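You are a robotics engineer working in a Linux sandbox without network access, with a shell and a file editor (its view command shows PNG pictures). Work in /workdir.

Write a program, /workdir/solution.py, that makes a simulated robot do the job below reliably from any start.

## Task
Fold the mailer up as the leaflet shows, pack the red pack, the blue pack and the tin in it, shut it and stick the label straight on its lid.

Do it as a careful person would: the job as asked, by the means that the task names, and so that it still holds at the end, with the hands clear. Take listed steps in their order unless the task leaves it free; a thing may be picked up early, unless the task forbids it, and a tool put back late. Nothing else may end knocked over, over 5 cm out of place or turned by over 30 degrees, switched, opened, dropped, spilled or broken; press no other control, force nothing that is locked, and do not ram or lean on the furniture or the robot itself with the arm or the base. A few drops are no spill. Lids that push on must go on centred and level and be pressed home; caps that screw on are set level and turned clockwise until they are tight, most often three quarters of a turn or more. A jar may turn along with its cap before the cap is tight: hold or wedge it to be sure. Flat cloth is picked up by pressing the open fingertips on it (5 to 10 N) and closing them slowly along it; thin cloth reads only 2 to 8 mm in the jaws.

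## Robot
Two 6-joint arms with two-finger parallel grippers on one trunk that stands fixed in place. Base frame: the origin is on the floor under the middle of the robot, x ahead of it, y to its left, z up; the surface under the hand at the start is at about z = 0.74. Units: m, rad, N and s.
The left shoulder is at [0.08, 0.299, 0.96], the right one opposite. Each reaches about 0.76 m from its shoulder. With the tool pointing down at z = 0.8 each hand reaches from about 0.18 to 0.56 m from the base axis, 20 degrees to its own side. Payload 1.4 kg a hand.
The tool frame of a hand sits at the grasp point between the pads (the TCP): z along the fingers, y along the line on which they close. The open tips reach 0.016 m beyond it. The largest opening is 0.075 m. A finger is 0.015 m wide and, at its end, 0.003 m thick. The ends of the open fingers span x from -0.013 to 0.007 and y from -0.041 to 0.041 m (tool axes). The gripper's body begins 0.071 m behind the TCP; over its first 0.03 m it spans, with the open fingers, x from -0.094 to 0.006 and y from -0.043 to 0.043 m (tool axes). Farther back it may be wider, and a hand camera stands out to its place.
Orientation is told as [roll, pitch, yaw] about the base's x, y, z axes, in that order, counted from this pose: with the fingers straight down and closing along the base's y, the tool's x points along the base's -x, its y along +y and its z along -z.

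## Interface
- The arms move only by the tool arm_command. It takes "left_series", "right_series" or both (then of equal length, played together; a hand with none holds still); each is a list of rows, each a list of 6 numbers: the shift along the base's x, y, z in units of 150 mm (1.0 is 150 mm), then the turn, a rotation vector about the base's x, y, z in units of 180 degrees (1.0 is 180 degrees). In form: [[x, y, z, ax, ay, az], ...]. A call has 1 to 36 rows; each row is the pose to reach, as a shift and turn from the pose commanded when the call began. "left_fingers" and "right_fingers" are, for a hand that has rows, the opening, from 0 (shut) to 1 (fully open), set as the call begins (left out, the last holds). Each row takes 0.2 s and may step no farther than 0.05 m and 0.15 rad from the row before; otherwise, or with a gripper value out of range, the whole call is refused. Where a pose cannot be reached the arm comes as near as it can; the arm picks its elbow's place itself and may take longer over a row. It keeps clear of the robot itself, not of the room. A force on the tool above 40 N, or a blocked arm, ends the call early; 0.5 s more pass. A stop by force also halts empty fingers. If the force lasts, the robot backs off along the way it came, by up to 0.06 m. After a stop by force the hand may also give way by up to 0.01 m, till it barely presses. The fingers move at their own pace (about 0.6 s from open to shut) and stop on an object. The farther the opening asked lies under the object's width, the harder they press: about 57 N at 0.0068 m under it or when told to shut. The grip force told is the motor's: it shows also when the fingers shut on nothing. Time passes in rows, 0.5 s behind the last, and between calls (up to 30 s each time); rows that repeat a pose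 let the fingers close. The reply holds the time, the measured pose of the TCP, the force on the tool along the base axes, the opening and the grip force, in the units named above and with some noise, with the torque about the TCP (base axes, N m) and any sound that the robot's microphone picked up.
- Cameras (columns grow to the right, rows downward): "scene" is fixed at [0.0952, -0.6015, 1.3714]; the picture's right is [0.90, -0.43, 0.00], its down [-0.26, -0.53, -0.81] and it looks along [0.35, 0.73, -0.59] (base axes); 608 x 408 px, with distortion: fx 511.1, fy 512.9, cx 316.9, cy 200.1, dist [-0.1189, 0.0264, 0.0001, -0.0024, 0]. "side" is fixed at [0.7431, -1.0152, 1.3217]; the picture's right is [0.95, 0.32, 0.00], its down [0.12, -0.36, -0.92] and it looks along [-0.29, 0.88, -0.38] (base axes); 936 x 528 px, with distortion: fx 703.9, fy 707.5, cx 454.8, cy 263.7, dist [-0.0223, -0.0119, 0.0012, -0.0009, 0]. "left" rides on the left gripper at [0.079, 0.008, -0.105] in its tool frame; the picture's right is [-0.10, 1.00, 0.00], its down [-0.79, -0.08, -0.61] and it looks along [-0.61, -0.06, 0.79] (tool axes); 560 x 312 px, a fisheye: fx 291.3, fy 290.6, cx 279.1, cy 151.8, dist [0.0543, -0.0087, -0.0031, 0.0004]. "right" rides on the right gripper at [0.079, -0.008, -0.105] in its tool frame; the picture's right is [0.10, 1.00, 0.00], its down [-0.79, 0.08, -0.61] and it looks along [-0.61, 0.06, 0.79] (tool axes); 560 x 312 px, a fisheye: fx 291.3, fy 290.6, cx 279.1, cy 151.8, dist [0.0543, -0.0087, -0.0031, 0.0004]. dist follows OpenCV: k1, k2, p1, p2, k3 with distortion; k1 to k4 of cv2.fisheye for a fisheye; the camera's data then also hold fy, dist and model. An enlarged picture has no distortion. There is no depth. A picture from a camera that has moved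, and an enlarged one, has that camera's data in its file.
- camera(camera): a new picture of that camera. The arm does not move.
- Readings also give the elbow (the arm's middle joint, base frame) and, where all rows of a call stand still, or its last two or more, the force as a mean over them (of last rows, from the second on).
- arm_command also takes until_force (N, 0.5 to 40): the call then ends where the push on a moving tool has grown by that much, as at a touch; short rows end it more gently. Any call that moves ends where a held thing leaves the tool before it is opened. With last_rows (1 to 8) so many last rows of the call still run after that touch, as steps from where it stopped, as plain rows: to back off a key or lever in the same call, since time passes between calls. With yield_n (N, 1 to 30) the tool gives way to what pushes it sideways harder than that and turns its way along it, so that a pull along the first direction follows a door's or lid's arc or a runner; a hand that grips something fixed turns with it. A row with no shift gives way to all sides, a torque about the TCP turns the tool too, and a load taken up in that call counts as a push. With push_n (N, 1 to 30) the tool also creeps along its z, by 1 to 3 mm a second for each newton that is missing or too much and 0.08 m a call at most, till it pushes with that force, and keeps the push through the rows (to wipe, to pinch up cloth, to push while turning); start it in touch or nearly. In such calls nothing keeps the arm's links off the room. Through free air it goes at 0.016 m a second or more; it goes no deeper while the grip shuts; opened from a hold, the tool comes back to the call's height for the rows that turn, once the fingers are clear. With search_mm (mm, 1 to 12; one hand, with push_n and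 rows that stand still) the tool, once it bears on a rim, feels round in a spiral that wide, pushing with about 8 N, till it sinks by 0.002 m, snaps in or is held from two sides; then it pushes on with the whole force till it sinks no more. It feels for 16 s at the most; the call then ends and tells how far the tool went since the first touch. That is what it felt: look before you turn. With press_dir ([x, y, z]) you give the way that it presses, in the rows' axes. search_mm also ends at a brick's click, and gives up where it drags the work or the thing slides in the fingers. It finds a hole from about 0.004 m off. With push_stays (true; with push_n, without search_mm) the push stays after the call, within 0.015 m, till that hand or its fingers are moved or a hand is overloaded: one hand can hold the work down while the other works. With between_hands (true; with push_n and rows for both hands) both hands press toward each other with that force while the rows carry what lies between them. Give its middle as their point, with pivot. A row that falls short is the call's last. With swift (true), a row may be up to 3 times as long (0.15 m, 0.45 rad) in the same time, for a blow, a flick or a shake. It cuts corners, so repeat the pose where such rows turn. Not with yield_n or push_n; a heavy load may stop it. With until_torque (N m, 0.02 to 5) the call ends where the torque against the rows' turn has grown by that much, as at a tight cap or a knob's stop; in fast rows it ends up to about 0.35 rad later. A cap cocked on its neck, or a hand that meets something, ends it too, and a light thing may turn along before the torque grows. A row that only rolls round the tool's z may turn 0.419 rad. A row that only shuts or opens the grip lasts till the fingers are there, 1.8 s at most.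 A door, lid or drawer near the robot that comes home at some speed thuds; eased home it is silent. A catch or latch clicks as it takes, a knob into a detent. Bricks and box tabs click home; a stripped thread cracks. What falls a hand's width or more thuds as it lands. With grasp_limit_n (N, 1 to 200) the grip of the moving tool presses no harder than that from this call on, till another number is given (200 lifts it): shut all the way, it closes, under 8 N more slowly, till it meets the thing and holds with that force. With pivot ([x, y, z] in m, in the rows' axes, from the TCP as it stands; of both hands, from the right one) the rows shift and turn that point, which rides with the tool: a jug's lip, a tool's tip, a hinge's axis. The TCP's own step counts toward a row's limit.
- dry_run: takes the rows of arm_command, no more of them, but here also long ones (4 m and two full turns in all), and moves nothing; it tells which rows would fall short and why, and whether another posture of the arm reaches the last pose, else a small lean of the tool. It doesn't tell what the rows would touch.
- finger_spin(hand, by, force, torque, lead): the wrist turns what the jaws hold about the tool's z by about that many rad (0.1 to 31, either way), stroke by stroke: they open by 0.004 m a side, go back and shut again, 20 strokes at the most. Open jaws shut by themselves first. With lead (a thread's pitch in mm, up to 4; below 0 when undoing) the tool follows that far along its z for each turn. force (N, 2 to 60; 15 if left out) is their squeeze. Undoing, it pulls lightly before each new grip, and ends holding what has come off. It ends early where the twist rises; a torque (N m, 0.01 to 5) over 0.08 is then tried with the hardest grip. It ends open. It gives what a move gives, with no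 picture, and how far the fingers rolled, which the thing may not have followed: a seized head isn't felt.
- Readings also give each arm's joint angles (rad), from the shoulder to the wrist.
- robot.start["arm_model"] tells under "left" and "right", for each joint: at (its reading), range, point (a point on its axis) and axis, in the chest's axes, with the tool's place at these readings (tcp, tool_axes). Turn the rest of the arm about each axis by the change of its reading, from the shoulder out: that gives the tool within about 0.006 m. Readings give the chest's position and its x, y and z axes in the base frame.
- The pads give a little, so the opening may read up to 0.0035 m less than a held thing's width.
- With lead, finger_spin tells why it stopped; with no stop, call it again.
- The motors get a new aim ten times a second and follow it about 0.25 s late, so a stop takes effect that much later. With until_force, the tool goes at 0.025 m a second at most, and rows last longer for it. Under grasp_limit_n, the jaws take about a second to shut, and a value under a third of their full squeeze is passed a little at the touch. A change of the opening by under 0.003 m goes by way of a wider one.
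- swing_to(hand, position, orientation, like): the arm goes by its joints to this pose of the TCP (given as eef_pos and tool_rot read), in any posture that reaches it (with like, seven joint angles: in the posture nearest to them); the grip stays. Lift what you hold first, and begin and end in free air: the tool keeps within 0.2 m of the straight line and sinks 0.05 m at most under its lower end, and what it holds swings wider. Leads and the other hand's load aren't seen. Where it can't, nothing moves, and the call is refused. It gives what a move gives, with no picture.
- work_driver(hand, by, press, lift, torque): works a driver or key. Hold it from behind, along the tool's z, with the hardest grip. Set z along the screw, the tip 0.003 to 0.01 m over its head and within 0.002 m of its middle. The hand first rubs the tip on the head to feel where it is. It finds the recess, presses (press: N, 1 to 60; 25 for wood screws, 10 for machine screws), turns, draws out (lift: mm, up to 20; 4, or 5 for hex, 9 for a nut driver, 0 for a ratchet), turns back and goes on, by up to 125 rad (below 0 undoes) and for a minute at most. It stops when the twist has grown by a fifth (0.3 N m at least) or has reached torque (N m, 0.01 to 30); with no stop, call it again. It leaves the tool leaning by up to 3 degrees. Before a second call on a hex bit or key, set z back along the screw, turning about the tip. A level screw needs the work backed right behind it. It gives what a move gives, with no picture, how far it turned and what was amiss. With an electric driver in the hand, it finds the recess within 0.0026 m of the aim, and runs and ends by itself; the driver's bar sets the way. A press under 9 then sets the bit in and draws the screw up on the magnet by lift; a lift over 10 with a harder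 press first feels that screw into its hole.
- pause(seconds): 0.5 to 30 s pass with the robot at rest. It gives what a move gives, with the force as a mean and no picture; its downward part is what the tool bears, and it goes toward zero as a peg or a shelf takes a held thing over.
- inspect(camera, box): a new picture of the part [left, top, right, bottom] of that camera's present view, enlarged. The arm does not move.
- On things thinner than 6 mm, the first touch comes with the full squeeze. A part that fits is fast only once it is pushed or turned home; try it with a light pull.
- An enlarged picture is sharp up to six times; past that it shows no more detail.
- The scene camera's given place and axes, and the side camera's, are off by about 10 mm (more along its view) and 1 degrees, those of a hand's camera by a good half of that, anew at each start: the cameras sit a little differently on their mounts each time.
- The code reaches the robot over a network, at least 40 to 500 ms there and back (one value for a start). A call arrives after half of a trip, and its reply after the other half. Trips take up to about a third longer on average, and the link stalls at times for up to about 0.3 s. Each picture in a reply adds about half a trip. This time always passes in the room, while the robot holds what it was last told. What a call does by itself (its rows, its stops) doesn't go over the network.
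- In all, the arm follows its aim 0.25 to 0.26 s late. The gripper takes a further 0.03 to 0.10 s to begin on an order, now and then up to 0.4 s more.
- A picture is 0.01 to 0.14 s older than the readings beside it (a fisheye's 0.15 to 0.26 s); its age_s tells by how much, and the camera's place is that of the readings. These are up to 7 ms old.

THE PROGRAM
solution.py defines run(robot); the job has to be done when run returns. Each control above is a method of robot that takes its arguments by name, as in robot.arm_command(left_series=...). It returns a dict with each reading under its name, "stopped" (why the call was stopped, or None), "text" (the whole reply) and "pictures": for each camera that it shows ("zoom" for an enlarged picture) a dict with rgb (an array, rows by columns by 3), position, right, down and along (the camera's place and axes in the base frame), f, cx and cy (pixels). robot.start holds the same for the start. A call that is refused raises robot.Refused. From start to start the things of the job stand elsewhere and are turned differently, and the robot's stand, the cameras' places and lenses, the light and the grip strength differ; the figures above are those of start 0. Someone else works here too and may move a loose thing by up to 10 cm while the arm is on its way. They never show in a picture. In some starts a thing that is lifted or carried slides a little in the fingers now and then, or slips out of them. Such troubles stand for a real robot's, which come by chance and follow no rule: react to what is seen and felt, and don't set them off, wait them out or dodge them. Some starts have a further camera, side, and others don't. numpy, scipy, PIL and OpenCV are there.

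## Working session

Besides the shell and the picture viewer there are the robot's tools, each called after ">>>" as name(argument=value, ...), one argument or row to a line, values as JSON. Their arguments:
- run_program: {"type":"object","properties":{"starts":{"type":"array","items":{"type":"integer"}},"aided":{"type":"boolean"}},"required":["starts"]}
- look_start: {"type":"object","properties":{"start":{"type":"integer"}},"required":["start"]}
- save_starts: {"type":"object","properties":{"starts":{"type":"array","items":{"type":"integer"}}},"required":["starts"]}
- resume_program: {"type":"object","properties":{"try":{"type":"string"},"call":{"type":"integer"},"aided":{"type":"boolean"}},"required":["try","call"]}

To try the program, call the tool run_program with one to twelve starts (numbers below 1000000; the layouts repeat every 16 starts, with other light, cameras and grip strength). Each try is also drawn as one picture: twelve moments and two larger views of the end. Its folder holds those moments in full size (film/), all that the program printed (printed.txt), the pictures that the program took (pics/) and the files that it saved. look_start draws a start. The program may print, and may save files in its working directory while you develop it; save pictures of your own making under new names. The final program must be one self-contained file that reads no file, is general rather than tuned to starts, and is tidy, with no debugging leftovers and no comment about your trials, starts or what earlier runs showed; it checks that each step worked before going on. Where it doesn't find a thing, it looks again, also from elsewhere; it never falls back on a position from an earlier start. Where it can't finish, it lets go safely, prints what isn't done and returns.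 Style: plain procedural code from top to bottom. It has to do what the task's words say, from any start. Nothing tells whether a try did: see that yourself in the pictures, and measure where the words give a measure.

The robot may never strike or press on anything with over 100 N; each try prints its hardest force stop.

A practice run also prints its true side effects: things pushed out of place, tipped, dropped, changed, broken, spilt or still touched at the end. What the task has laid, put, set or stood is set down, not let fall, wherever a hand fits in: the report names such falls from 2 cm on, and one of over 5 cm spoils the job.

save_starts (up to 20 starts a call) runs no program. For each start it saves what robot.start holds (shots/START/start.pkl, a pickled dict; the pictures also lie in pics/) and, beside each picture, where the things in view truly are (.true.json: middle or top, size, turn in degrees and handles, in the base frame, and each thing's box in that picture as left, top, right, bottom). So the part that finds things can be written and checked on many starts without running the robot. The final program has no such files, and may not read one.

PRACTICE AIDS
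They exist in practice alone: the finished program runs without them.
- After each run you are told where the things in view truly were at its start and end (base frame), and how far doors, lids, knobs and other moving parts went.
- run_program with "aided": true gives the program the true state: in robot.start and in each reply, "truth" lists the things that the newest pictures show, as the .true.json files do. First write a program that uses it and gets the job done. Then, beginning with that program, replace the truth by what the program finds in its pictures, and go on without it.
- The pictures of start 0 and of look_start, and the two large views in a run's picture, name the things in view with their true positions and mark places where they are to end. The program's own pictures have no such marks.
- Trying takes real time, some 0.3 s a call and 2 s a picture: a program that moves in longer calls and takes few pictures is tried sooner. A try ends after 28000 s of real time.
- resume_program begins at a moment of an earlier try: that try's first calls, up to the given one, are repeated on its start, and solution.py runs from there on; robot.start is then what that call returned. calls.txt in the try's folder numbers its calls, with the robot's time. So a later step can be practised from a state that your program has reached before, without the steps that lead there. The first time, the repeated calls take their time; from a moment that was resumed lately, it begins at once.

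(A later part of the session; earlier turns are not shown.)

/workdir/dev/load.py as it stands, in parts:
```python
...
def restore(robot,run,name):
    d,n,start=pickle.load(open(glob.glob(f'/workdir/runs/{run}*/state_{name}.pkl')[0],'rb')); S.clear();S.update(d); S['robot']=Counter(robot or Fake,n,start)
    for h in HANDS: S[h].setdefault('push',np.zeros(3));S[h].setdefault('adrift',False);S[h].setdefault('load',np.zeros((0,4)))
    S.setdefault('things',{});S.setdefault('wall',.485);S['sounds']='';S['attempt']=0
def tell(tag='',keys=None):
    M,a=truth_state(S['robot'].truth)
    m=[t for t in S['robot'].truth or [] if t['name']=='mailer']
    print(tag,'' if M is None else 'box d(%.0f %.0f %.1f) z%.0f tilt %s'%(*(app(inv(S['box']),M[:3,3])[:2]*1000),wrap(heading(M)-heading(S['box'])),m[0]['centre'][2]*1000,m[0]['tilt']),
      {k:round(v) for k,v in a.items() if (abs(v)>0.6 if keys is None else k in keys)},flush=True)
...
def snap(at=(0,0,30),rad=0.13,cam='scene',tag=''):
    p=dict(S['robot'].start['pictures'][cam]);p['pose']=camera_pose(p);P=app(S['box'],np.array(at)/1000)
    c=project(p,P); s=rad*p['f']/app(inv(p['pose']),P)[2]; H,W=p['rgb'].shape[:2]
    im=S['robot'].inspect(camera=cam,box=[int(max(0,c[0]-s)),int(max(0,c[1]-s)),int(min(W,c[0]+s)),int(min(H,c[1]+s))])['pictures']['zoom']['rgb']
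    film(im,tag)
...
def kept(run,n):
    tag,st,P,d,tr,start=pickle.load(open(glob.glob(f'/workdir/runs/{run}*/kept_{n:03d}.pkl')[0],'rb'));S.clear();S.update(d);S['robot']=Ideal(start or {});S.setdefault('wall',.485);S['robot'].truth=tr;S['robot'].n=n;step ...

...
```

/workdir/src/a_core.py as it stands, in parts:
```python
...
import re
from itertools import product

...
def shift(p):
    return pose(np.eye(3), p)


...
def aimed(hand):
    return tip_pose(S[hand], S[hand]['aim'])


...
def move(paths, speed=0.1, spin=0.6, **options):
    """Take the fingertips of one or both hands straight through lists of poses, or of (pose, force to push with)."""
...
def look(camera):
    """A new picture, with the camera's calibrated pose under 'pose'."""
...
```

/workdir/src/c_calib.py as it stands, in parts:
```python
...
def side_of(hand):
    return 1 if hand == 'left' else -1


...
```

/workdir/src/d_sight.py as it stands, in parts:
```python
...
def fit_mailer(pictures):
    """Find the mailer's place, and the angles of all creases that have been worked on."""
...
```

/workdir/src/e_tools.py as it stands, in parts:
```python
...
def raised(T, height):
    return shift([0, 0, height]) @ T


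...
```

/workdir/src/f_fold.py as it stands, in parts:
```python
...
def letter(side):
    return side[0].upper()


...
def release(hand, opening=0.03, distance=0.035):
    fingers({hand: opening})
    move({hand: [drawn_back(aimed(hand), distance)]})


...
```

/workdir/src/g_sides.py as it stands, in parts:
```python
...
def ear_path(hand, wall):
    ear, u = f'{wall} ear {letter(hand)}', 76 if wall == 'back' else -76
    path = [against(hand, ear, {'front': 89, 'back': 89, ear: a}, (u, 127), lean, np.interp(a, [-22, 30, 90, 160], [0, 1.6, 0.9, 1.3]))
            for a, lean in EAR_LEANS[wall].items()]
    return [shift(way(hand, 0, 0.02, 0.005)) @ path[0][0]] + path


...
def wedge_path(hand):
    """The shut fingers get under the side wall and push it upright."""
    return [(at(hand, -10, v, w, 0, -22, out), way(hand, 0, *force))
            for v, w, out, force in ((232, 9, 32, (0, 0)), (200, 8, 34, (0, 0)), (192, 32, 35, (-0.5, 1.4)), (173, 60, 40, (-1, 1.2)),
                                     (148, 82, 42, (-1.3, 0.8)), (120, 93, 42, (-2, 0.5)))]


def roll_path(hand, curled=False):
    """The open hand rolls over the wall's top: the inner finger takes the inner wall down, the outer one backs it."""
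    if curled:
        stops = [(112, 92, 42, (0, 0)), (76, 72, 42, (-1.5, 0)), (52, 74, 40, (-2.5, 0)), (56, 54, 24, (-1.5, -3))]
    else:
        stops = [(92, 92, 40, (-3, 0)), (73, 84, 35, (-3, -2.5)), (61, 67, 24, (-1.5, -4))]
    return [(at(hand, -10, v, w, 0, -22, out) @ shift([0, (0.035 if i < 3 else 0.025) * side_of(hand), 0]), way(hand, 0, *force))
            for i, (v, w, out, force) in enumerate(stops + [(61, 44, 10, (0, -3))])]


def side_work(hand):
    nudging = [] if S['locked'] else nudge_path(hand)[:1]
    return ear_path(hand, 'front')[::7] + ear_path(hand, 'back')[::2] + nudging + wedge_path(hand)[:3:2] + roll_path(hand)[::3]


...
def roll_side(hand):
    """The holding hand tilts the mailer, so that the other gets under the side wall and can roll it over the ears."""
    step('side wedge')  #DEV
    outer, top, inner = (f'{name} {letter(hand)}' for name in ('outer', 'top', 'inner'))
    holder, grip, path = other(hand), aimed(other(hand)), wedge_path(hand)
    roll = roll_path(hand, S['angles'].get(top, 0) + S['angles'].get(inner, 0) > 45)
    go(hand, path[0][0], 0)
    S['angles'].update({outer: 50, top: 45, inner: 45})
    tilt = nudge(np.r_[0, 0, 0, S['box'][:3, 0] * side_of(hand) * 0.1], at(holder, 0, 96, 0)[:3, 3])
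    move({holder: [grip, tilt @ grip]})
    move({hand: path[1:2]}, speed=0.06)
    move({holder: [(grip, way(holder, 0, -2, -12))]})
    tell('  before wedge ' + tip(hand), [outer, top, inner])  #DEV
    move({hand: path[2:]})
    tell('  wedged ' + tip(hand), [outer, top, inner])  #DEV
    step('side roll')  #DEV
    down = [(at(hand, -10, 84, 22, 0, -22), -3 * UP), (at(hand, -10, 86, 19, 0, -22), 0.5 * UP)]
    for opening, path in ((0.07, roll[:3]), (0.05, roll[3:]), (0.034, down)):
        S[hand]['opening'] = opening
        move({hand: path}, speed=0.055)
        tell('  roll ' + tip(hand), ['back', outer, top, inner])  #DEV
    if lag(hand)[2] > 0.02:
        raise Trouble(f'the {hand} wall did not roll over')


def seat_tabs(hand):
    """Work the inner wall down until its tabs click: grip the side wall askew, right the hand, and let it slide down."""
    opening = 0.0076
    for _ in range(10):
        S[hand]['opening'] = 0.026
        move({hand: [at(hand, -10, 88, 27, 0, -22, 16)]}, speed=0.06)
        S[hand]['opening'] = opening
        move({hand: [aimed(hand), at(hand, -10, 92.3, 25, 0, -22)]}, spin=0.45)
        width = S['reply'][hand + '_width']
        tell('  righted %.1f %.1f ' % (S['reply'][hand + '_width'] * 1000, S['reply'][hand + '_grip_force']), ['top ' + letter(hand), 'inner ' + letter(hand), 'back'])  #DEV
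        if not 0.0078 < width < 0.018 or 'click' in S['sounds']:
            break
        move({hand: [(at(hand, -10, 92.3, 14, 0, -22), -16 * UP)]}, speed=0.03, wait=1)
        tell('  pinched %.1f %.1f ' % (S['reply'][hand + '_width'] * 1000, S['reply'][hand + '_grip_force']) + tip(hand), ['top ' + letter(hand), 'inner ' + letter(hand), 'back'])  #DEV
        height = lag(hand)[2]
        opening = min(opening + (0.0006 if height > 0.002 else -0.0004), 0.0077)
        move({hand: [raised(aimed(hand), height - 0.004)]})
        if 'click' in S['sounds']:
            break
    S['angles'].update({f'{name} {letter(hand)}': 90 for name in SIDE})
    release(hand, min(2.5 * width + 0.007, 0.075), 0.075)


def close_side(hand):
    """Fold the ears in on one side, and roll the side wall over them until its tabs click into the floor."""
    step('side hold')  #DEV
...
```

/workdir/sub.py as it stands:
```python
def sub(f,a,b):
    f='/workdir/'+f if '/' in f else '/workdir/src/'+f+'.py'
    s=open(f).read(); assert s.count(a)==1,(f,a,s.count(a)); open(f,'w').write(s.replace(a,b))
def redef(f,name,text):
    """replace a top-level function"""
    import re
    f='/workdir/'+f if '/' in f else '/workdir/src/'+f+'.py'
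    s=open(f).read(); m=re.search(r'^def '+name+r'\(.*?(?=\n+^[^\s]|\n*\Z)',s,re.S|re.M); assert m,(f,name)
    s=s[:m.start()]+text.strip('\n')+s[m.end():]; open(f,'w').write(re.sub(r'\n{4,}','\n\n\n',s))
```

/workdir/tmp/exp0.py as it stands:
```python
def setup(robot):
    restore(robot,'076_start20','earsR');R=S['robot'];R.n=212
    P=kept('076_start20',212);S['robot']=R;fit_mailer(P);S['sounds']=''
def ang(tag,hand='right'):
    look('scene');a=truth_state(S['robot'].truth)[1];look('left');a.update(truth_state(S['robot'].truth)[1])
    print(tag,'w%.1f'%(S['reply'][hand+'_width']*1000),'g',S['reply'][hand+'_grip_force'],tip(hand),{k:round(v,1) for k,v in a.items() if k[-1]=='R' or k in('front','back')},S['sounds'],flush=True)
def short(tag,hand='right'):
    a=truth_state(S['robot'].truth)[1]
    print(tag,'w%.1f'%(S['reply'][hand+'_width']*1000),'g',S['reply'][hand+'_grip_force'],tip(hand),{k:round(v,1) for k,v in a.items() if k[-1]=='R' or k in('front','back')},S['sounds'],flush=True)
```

```bash
cd /workdir && cat > tmp/e2.py <<'E'
from sub import *
redef('g_sides','seat_tabs','''def seat_tabs(hand):
    """Work the inner wall down until its tabs click: grip the side wall askew, right the hand, and let it slide down."""
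    opening, lean = 0.0086, 0
    for _ in range(14):
        if lean:
            S[hand]['opening'] = 0.028
            move({hand: [at(hand, -10, 88, 28, 0, -22, lean)]}, speed=0.06)
        S[hand]['opening'] = opening
        move({hand: [aimed(hand), at(hand, -10, 92.3, 25, 0, -22)]}, speed=0.03, spin=0.45)
        width = S['reply'][hand + '_width']
        tell('  righted %.1f %.1f ' % (S['reply'][hand + '_width'] * 1000, S['reply'][hand + '_grip_force']), ['top ' + letter(hand), 'inner ' + letter(hand), 'back'])  #DEV
        if not 0.008 < width < 0.04 or 'click' in S['sounds']:
            break
        lean = 16 if width < 0.0115 else -8
        if lean > 0:
            move({hand: [(at(hand, -10, 92.3, 14, 0, -22), -16 * UP)]}, speed=0.03, wait=1)
            tell('  pinched %.1f %.1f ' % (S['reply'][hand + '_width'] * 1000, S['reply'][hand + '_grip_force']) + tip(hand), ['top ' + letter(hand), 'inner ' + letter(hand), 'back'])  #DEV
            height = lag(hand)[2]
            opening += 0.0004 if height > 0.002 else -0.0004
            move({hand: [raised(aimed(hand), height - 0.004)]})
        if 'click' in S['sounds']:
            break
    S['angles'].update({f'{name} {letter(hand)}': 90 for name in SIDE})
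    release(hand, min(2.5 * width + 0.007, 0.075), 0.075)
''')
redef('g_sides','roll_path','''def roll_path(hand, curled=False):
    """The open hand rolls over the wall's top: the inner finger takes the inner wall down, the outer one backs it.

    Each step is (opening, pose, force). A wall that is curled already has to be set upright by the outer finger."""
    if curled:
        stops = [(75, 112, 97, 50, 0, 0), (75, 80, 91, 50, -1.5, 0), (75, 50, 95, 50, -3, 0), (57, 54, 77, 40, -3, 0),
                 (42, 61, 57, 25, -2, -3.5)]
    else:
        stops = [(70, 92, 92, 40, -3, 0), (70, 73, 84, 35, -3, -2.5), (70, 61, 67, 24, -1.5, -4)]
    stops += [(50, 61, 44, 10, 0, -3), (34, 67, 22, 0, 0, -3), (34, 69, 19, 0, 0, 0.5)]
    return [(opening / 1000, at(hand, -10, v, w, 0, -22, out) @ shift([0, opening / 2000 * side_of(hand), 0]), way(hand, 0, *force))
            for opening, v, w, out, *force in stops]
''')
sub('g_sides',"wedge_path(hand)[:3:2] + roll_path(hand)[::3]","wedge_path(hand)[:3:2] + rolling")
sub('g_sides',"""    return ear_path(hand, 'front')[::7]""","""    rolling = [T for _, T, _ in roll_path(hand)[::3]]
    return ear_path(hand, 'front')[::7]""")
sub('g_sides','''    down = [(at(hand, -10, 84, 22, 0, -22), -3 * UP), (at(hand, -10, 86, 19, 0, -22), 0.5 * UP)]
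    for opening, path in ((0.07, roll[:3]), (0.05, roll[3:]), (0.034, down)):
        S[hand]['opening'] = opening
        move({hand: path}, speed=0.055)
''','''    for S[hand]['opening'], stops in groupby(roll, lambda stop: stop[0]):
        move({hand: [stop[1:] for stop in stops]}, speed=0.055)
''')
sub('g_sides','''    for S[hand]['opening'], stops in groupby(roll, lambda stop: stop[0]):
''','''    for opening, stops in groupby(roll, lambda stop: stop[0]):
        S[hand]['opening'] = opening
''')
sub('a_core','from itertools import product','from itertools import groupby, product')
E
PYTHONPATH=. python3 tmp/e2.py
cat >> tmp/exp0.py <<'E'
def setup2(robot,run,n):
    restore(robot,run,'survey');R=S['robot'];R.n=n
    P=kept(run,n);S['robot']=R;fit_mailer(P);S['sounds']='';return P
E
cat > tmp/exp.py <<'E'
exec(open('/workdir/tmp/exp0.py').read())
def experiment(robot):
    setup2(robot,'085_start22',187);hand='right';cam='side' if 'side' in S['robot'].start['pictures'] else 'scene'
    look('scene');tell('start '+tip('left'),['back'])
    path=ear_path(hand,'back');go(hand,path[0],0);tell('there '+tip(hand),['back','wing R'])
    for i,s in enumerate(path[1:]):
        move({hand:[s]},speed=.08,spin=.8);look('scene');tell('%d '%i+tip(hand)+tip('left'),['back','wing R','back ear R','lid'])
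        if i>=1: snap((30,-90,50),.11,cam,str(i))
E
```

```text
(no output)
```

>>> resume_program(
  try="085_start22",
  call=187,
  aided=true,
)

```text
start 22: the program ran to its end; ended at 408 s after 22 calls; force stops 0; side effects: mailer front is still touched; mailer right back ear is still touched; picture: runs/086_start22/film.png
truly, at the start (base frame, m): mailer middle [0.294, 0.041, 0.741], turned -55.0 degrees; red pack middle [0.397, 0.419, 0.751], turned -160.0 degrees; mailer inside top [0.297, 0.043, 0.743], turned -55.0 degrees; blue pack middle [0.29, 0.331, 0.751], turned -40.0 degrees; tin middle [0.496, 0.39, 0.75], turned 23.0 degrees; label middle [0.25, -0.307, 0.815], turned -77.0 degrees; mailer front wall middle [0.224, -0.007, 0.741], turned to 0.0 degrees (shut 90.0, open 0.0); mailer right front ear middle [0.291, -0.103, 0.741], turned to -0.0 degrees (shut 90.0, open 0.0); mailer right outer wall middle [0.365, -0.062, 0.741], turned to -0.0 degrees (shut 90.0, open 0.0); mailer back wall middle [0.365, 0.09, 0.741], turned to -0.0 degrees (shut 90.0, open 0.0); mailer left front ear middle [0.158, 0.09, 0.741], turned to -0.0 degrees (shut 90.0, open 0.0); mailer left outer wall middle [0.223, 0.144, 0.741], turned to -0.0 degrees (shut 90.0, open 0.0); mailer right wall top middle [0.383, -0.089, 0.741], turned to 0.0 degrees (shut 90.0, open 0.0); mailer right back ear middle [0.43, -0.008, 0.741], turned to 0.0 degrees (shut 90.0, open 0.0); mailer left wall top middle [0.205, 0.17, 0.741], turned to 0.0 degrees (shut 90.0, open 0.0); mailer left back ear middle [0.297, 0.185, 0.741], turned to 0.0 degrees (shut 90.0, open 0.0)
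truly, at the end (base frame, m): mailer middle [0.371, 0.13, 0.742], turned -81.0 degrees; red pack middle [0.397, 0.419, 0.751], turned -160.0 degrees; mailer inside top [0.375, 0.131, 0.743], turned -81.0 degrees; blue pack middle [0.559, 0.313, 0.751], turned -1.0 degrees; tin middle [0.496, 0.39, 0.75], turned 23.0 degrees; label middle [0.25, -0.307, 0.815], turned -77.0 degrees; mailer right back ear middle [0.428, 0.063, 0.773], turned to 132.1 degrees (shut 90.0, open 0.0); mailer front wall middle [0.316, 0.121, 0.77], turned to 90.7 degrees (shut 90.0, open 0.0); mailer right outer wall middle [0.391, 0.007, 0.742], turned to 0.1 degrees (shut 90.0, open 0.0); mailer left front ear middle [0.296, 0.236, 0.769], turned to -2.4 degrees (shut 90.0, open 0.0); mailer right wall top middle [0.397, -0.025, 0.742], turned to 0.1 degrees (shut 90.0, open 0.0); mailer right front ear middle [0.334, 0.005, 0.769], turned to -1.3 degrees (shut 90.0, open 0.0); mailer back wall middle [0.434, 0.14, 0.77], turned to 76.0 degrees (shut 90.0, open 0.0); mailer left outer wall middle [0.351, 0.253, 0.742], turned to 0.6 degrees (shut 90.0, open 0.0); mailer right lid wing middle [0.471, 0.039, 0.852], turned to -1.3 degrees (shut 90.0, open 0.0); mailer right inner wall middle [0.402, -0.057, 0.742], turned to 0.1 degrees (shut 90.0, open 0.0)
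truly, parts that move: mailer front wall turns from 90 (shut) to 0 (open) degrees: 0 at the start, 0 to 142.7 on the way, 90.7 at the end; mailer right front ear turns from 90 (shut) to 0 (open) degrees: -0 at the start, -14.6 to 4.8 on the way, -1.3 at the end; mailer right outer wall turns from 90 (shut) to 0 (open) degrees: -0 at the start, -0 to 2.9 on the way, 0.1 at the end; mailer back wall turns from 90 (shut) to 0 (open) degrees: -0 at the start, -0.2 to 145.5 on the way, 76 at the end; mailer left front ear turns from 90 (shut) to 0 (open) degrees: -0 at the start, -2.4 to 43.9 on the way, -2.4 at the end; mailer left outer wall turns from 90 (shut) to 0 (open) degrees: -0 at the start, -6.1 to 0.6 on the way, 0.6 at the end; mailer right wall top turns from 90 (shut) to 0 (open) degrees: 0 at the start, -0.3 to 0.1 on the way, 0.1 at the end; mailer right back ear turns from 90 (shut) to 0 (open) degrees: 0 at the start, -16.3 to 132.1 on the way, 132.1 at the end
                                                                                                                                                                                                                                                                                                                                                                                                                                                                                                                                                                                                                                                                                                                                                                                                                                                                                                                                                                                                                                                                                                                                                                                                                                                                                                                                                                                                                                                                 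                                                                                                                                                                                                                                                                                                                                                                                                                                                                                                                                                                                                                                                                                                                                                                                                                                                                                                                                                                                                                                                                                                                                 .
```

```bash
cd /workdir && ./show 086 260
```

```text
start l at [-55.9 42.5 26.4] aim [-56 41 27.] F [1 -1 11.] box d(-2 -7 -0.7) {back: 78}
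there r at [75.2 -140.3 23.7] aim [76 -142 24.] F [-2 -1 1.] box d(-2 -7 -0.3) {back: 78, wing R: 0}
0 r at [76.4 -120.8 20.3] aim [76 -122 19.] F [-0 0 0.]l at [-56.3 42.6 26.5] aim [-56 41 27.] F [0 -1 12.] box d(-2 -7 -0.3) {back: 78, back ear R: -2, wing R: 0}
1 r at [50.8 -122.6 17.8] aim [46 -126 20.] F [6 1 -3.]l at [-56.6 42.5 26.6] aim [-56 41 27.] F [0 0 14.] box d(-3 -7 -0.9) z742 tilt 1 {back: 89, back ear R: 24, wing R: 0}
2 r at [32 -113.4 19.6] aim [30 -116 20.] F [2 -0 -2.]l at [-56.7 42.6 26.5] aim [-56 41 27.] F [0 -0 13.] box d(-3 -7 -0.9) {back: 89, back ear R: 60, wing R: 0}
3 r at [24 -98.2 20.2] aim [22 -98 20.] F [2 0 -0.]l at [-56.5 42.7 26.5] aim [-56 41 27.] F [1 0 12.] box d(-3 -7 -0.9) {back: 89, back ear R: 89, wing R: 0}
4 r at [20 -84 15.9] aim [24 -81 20.] F [-1 -1 -0.]l at [-54.7 47.1 26.2] aim [-56 41 27.] F [0 2 13.] box d(3 2 3.9) {back: 82, back ear R: 97, wing R: -1}
5 r at [32.7 -71.8 21.9] aim [30 -70 20.] F [-1 -4 0.]l at [-54.4 46.9 26.3] aim [-56 41 27.] F [2 2 12.] box d(3 2 3.6) {back: 78, back ear R: 118, wing R: -1}
6 r at [41.2 -65.5 21.2] aim [40 -62 20.] F [-2 -2 2.]l at [-54.8 46.8 26.3] aim [-56 41 27.] F [0 1 12.] box d(3 2 3.6) {back: 76, back ear R: 132, wing R: -1}
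08:22
```

View /workdir/runs/086_start22/myfilm0.jpg

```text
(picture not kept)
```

```bash
cd /workdir && cat src/g_sides.py && cat tmp/q.py && cat tmp/exp0.py && cat tmp/exp.py
```

```text
# ---------------------------------------------------------------- the ears and the side walls

SIDE = ('front ear', 'back ear', 'outer', 'top', 'inner')
EAR_LEANS = {
    'front': {-22: (45, -14, 8), 30: (45, -14, 8), 60: (45, -14, 8), 90: (55, -8, 8), 120: (60, -6, 16), 140: (60, -6, 24),
              160: (60, 0, 36)},
    'back': {-22: (0, -5, 41), 30: (0, -4, 44), 60: (0, -22, 43), 90: (0, -38, 39), 120: (-30, -38, 22), 140: (-60, -38, 24),
             160: (-75, -38, 24)}}


def ear_path(hand, wall):
    ear, u = f'{wall} ear {letter(hand)}', 76 if wall == 'back' else -76
    path = [against(hand, ear, {'front': 89, 'back': 89, ear: a}, (u, 127), lean, np.interp(a, [-22, 30, 90, 160], [0, 1.6, 0.9, 1.3]))
            for a, lean in EAR_LEANS[wall].items()]
    return [shift(way(hand, 0, 0.02, 0.005)) @ path[0][0]] + path


def nudge_path(hand):
    """A finger behind a wing nudges the back wall upright, so that its ears lie low."""
    path = [against(hand, 'wing ' + letter(hand), {'back': a}, (175, 112), (-25, back, 45))[0]
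            for a, back in ((min(S['angles']['back'], 84) - 12, -10), (96, 0), (78, -8))]
    aside = shift(way(hand, 0, 0.03, 0))
    return [aside @ path[0], *path, aside @ path[2]]


def front_grip(hand, angle=90):
    """Jaws astride the front wall from above."""
    return carried('front', {'front': angle - 90}, 'floor') @ at(hand, -56.5, 44, 27, -90, 0, 35)


def wedge_path(hand):
    """The shut fingers get under the side wall and push it upright."""
    return [(at(hand, -10, v, w, 0, -22, out), way(hand, 0, *force))
            for v, w, out, force in ((232, 9, 32, (0, 0)), (200, 8, 34, (0, 0)), (192, 32, 35, (-0.5, 1.4)), (173, 60, 40, (-1, 1.2)),
                                     (148, 82, 42, (-1.3, 0.8)), (120, 93, 42, (-2, 0.5)))]


def roll_path(hand, curled=False):
    """The open hand rolls over the wall's top: the inner finger takes the inner wall down, the outer one backs it.

    Each step is (opening, pose, force). A wall that is curled already has to be set upright by the outer finger."""
    if curled:
        stops = [(75, 112, 97, 50, 0, 0), (75, 80, 91, 50, -1.5, 0), (75, 50, 95, 50, -3, 0), (57, 54, 77, 40, -3, 0),
                 (42, 61, 57, 25, -2, -3.5)]
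    else:
        stops = [(70, 92, 92, 40, -3, 0), (70, 73, 84, 35, -3, -2.5), (70, 61, 67, 24, -1.5, -4)]
    stops += [(50, 61, 44, 10, 0, -3), (34, 67, 22, 0, 0, -3), (34, 69, 19, 0, 0, 0.5)]
    return [(opening / 1000, at(hand, -10, v, w, 0, -22, out) @ shift([0, opening / 2000 * side_of(hand), 0]), way(hand, 0, *force))
            for opening, v, w, out, *force in stops]


def side_work(hand):
    nudging = [] if S['locked'] else nudge_path(hand)[:1]
    rolling = [T for _, T, _ in roll_path(hand)[::3]]
    return ear_path(hand, 'front')[::7] + ear_path(hand, 'back')[::2] + nudging + wedge_path(hand)[:3:2] + rolling


def fold_ear(hand, wall):
    step(wall + ' ear')  #DEV
    path = ear_path(hand, wall)
    go(hand, path[0], 0)
    move({hand: path[1:]}, speed=0.08, spin=0.8, wait=12)
    tell('  ear ' + tip(hand))  #DEV
    move({hand: [path[-2][0], raised(path[-3][0], 0.015), raised(path[-3][0], 0.055)]}, spin=0.9)
    S['angles'][f'{wall} ear {letter(hand)}'] = 92


def is_folded(ear, picture):
    """Whether an ear's dark cut edge is seen along the floor's side rather than beyond it."""
    gray = np.log(np.float32(picture['rgb'][..., :2]).mean(2) + 8)
    dark = np.minimum(cv2.dilate(cv2.morphologyEx(gray, cv2.MORPH_BLACKHAT, np.ones((7, 7))), np.ones((5, 5))), 0.5)
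    edge = RIM[(RIM_PANEL == list(PANELS).index(ear)) & (np.abs(RIM[:, :2]) > [0.095, 0.105]).all(1)]
    angles = np.arange(0, 111, 5)
    pixels = np.array([project(picture, app(panel_frames(S['box'], {**S['angles'], ear: a})[ear], edge)) for a in angles])
    scores = np.max([sample(dark, pixels + offset).mean(1) for offset in product((-3, 0, 3), repeat=2)], 0)
    print('   ear seen', ear, scores[angles >= 75].max().round(2), scores[angles < 60].max().round(2)) if S['angles'].get(ear, 0) > 45 else None  #DEV
    return S['angles'].get(ear, 0) > 45 and scores[angles >= 75].max() + 0.035 > scores[angles < 60].max()


def fold_ears(hand, picture):
    """Fold the ears of one side in, and again if they are not seen to stay there."""
    for again in range(3):
        walls = [wall for wall in ('back', 'front')
                 if S['angles'].get('outer ' + letter(hand), 0) < 25 and not is_folded(f'{wall} ear {letter(hand)}', picture)]
        if again and not walls:
            break
        for wall in walls:
            fold_ear(hand, wall)
        if not S['locked']:
            right_back(hand)
        picture = observe()[0]


def press_down(hand, force):
    move({hand: [(aimed(hand), -force * UP)]})


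def take_front(hand):
    step('take')  #DEV
    T = front_grip(hand, S['angles']['front'])
    go(hand, raised(T, 0.045), 0.04)
    move({hand: [T]}, speed=0.07)
    settle([hand], 0.002, 1)
    pinch(hand)
    S['holder'], S['angles']['front'] = hand, 90


def leave_front():
    hand, S['holder'] = S['holder'], None
    if hand:
        press_down(hand, 0)
        release(hand, 0.03, 0.05)


def bring(hand, work, helped=True):
    """Hold the mailer by its front wall, and slide it to where there is room for some work."""
    if S['holder'] == other(hand):
        leave_front()
        observe()
    if helped and not S['holder'] and not has_room({hand: [front_grip(hand)]}, -0.004):
        bring(other(hand), {hand: [front_grip(hand)]}, False)
        leave_front()
        observe()
    grip = front_grip(hand)
    place = best_plan({hand: [(S['angles'], {}, {hand: [grip]}), (S['angles'], {hand: [grip] * 2}, work)]})[1][1]
    if side_of(hand) * (S['box'][1, 3] - place[1]) > 0.02 or aimed(other(hand))[2, 3] < TABLE + 0.15:
        stand_by(other(hand), lying(*place), 0)
    if not S['holder']:
        take_front(hand)
    carry(hand, [grip] * 4, place)


def right_back(hand):
    step('nudge')  #DEV
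    path = nudge_path(hand)
    go(hand, path[0], 0)
    move({hand: path[1:3] + path[2:3] * 4 + path[3:]})
    S['angles']['back'] = 86


def roll_side(hand):
    """The holding hand tilts the mailer, so that the other gets under the side wall and can roll it over the ears."""
    step('side wedge')  #DEV
    outer, top, inner = (f'{name} {letter(hand)}' for name in ('outer', 'top', 'inner'))
    holder, grip, path = other(hand), aimed(other(hand)), wedge_path(hand)
    roll = roll_path(hand, S['angles'].get(top, 0) + S['angles'].get(inner, 0) > 45)
    go(hand, path[0][0], 0)
    S['angles'].update({outer: 50, top: 45, inner: 45})
    tilt = nudge(np.r_[0, 0, 0, S['box'][:3, 0] * side_of(hand) * 0.1], at(holder, 0, 96, 0)[:3, 3])
    move({holder: [grip, tilt @ grip]})
    move({hand: path[1:2]}, speed=0.06)
    move({holder: [(grip, way(holder, 0, -2, -12))]})
    tell('  before wedge ' + tip(hand), [outer, top, inner])  #DEV
    move({hand: path[2:]})
    tell('  wedged ' + tip(hand), [outer, top, inner])  #DEV
    step('side roll')  #DEV
    for opening, stops in groupby(roll, lambda stop: stop[0]):
        S[hand]['opening'] = opening
        move({hand: [stop[1:] for stop in stops]}, speed=0.055)
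        tell('  roll ' + tip(hand), ['back', outer, top, inner])  #DEV
    if lag(hand)[2] > 0.02:
        raise Trouble(f'the {hand} wall did not roll over')


def seat_tabs(hand):
    """Work the inner wall down until its tabs click: grip the side wall askew, right the hand, and let it slide down."""
    opening, lean = 0.0086, 0
    for _ in range(14):
        if lean:
            S[hand]['opening'] = 0.028
            move({hand: [at(hand, -10, 88, 28, 0, -22, lean)]}, speed=0.06)
        S[hand]['opening'] = opening
        move({hand: [aimed(hand), at(hand, -10, 92.3, 25, 0, -22)]}, speed=0.03, spin=0.45)
        width = S['reply'][hand + '_width']
        tell('  righted %.1f %.1f ' % (S['reply'][hand + '_width'] * 1000, S['reply'][hand + '_grip_force']), ['top ' + letter(hand), 'inner ' + letter(hand), 'back'])  #DEV
        if not 0.008 < width < 0.04 or 'click' in S['sounds']:
            break
        lean = 16 if width < 0.0115 else -8
        if lean > 0:
            move({hand: [(at(hand, -10, 92.3, 14, 0, -22), -16 * UP)]}, speed=0.03, wait=1)
            tell('  pinched %.1f %.1f ' % (S['reply'][hand + '_width'] * 1000, S['reply'][hand + '_grip_force']) + tip(hand), ['top ' + letter(hand), 'inner ' + letter(hand), 'back'])  #DEV
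            height = lag(hand)[2]
            opening += 0.0004 if height > 0.002 else -0.0004
            move({hand: [raised(aimed(hand), height - 0.004)]})
        if 'click' in S['sounds']:
            break
    S['angles'].update({f'{name} {letter(hand)}': 90 for name in SIDE})
    release(hand, min(2.5 * width + 0.007, 0.075), 0.075)


def close_side(hand):
    """Fold the ears in on one side, and roll the side wall over them until its tabs click into the floor."""
    step('side hold')  #DEV
    holder, (front_ear, back_ear, outer, top, inner) = other(hand), (f'{name} {letter(hand)}' for name in SIDE)
    bring(holder, {hand: side_work(hand) + ([front_grip(hand)] if hand == 'right' else pack_work()[hand])})
    press_down(holder, 13)
    picture = observe()[0]
    if S['angles'].get(outer, 0) < 78:
        S['sounds'] = ''
        fold_ears(hand, picture)
        mark('ears' + letter(hand))  #DEV
        roll_side(hand)
    else:
        go(hand, at(hand, -10, 84, 75, 0, -22), 0.044)
        move({hand: [at(hand, -10, 84, 22, 0, -22)]}, speed=0.06)
    seat_tabs(hand)
    leave_front()
    observe()
    if S['angles'][outer] < 78 or ('click' not in S['sounds'] and S['attempt'] < 2):
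        raise Trouble(f'the {hand} wall did not lock')
    for name in ('front', front_ear, back_ear, outer, top, inner):
        S['angles'][name] = 90
        S['locked'].add(name)


exec(open('/workdir/dev/load.py').read())
offline((.38,.1,6),10);h='right'
def gaps(P,back,n=4):
    T=[blend(a,b,k/n) for a,b in zip(P,P[1:]) for k in range(n)]+[P[-1]]
    q,r=solve(h,T);B=arm_balls(h,q,0);F=panel_frames(S['box'],dict(front=90,back=back))
    g=np.min([panel_gaps(B,n,F[n]) for n in('wing R','lid','tuck')],0)
    return g.min(1)*1000,g.argmin(1)
S['angles'].update(front=90,back=78)
P=[with_force(s)[0] for s in ear_path(h,'back')]
for T in P: print(app(inv(S['box']),T[:3,3])*1000)
for back in(74,79,86,90,95):
    g,i=gaps(P,back);print(back,g.round().astype(int))
print(i)
def setup(robot):
    restore(robot,'076_start20','earsR');R=S['robot'];R.n=212
    P=kept('076_start20',212);S['robot']=R;fit_mailer(P);S['sounds']=''
def ang(tag,hand='right'):
    look('scene');a=truth_state(S['robot'].truth)[1];look('left');a.update(truth_state(S['robot'].truth)[1])
    print(tag,'w%.1f'%(S['reply'][hand+'_width']*1000),'g',S['reply'][hand+'_grip_force'],tip(hand),{k:round(v,1) for k,v in a.items() if k[-1]=='R' or k in('front','back')},S['sounds'],flush=True)
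def short(tag,hand='right'):
    a=truth_state(S['robot'].truth)[1]
    print(tag,'w%.1f'%(S['reply'][hand+'_width']*1000),'g',S['reply'][hand+'_grip_force'],tip(hand),{k:round(v,1) for k,v in a.items() if k[-1]=='R' or k in('front','back')},S['sounds'],flush=True)
def setup2(robot,run,n):
    restore(robot,run,'survey');R=S['robot'];R.n=n
    P=kept(run,n);S['robot']=R;fit_mailer(P);S['sounds']='';return P
exec(open('/workdir/tmp/exp0.py').read())
def experiment(robot):
    setup2(robot,'085_start22',187);hand='right';cam='side' if 'side' in S['robot'].start['pictures'] else 'scene'
    look('scene');tell('start '+tip('left'),['back'])
    path=ear_path(hand,'back');go(hand,path[0],0);tell('there '+tip(hand),['back','wing R'])
    for i,s in enumerate(path[1:]):
        move({hand:[s]},speed=.08,spin=.8);look('scene');tell('%d '%i+tip(hand)+tip('left'),['back','wing R','back ear R','lid'])
        if i>=1: snap((30,-90,50),.11,cam,str(i))
```

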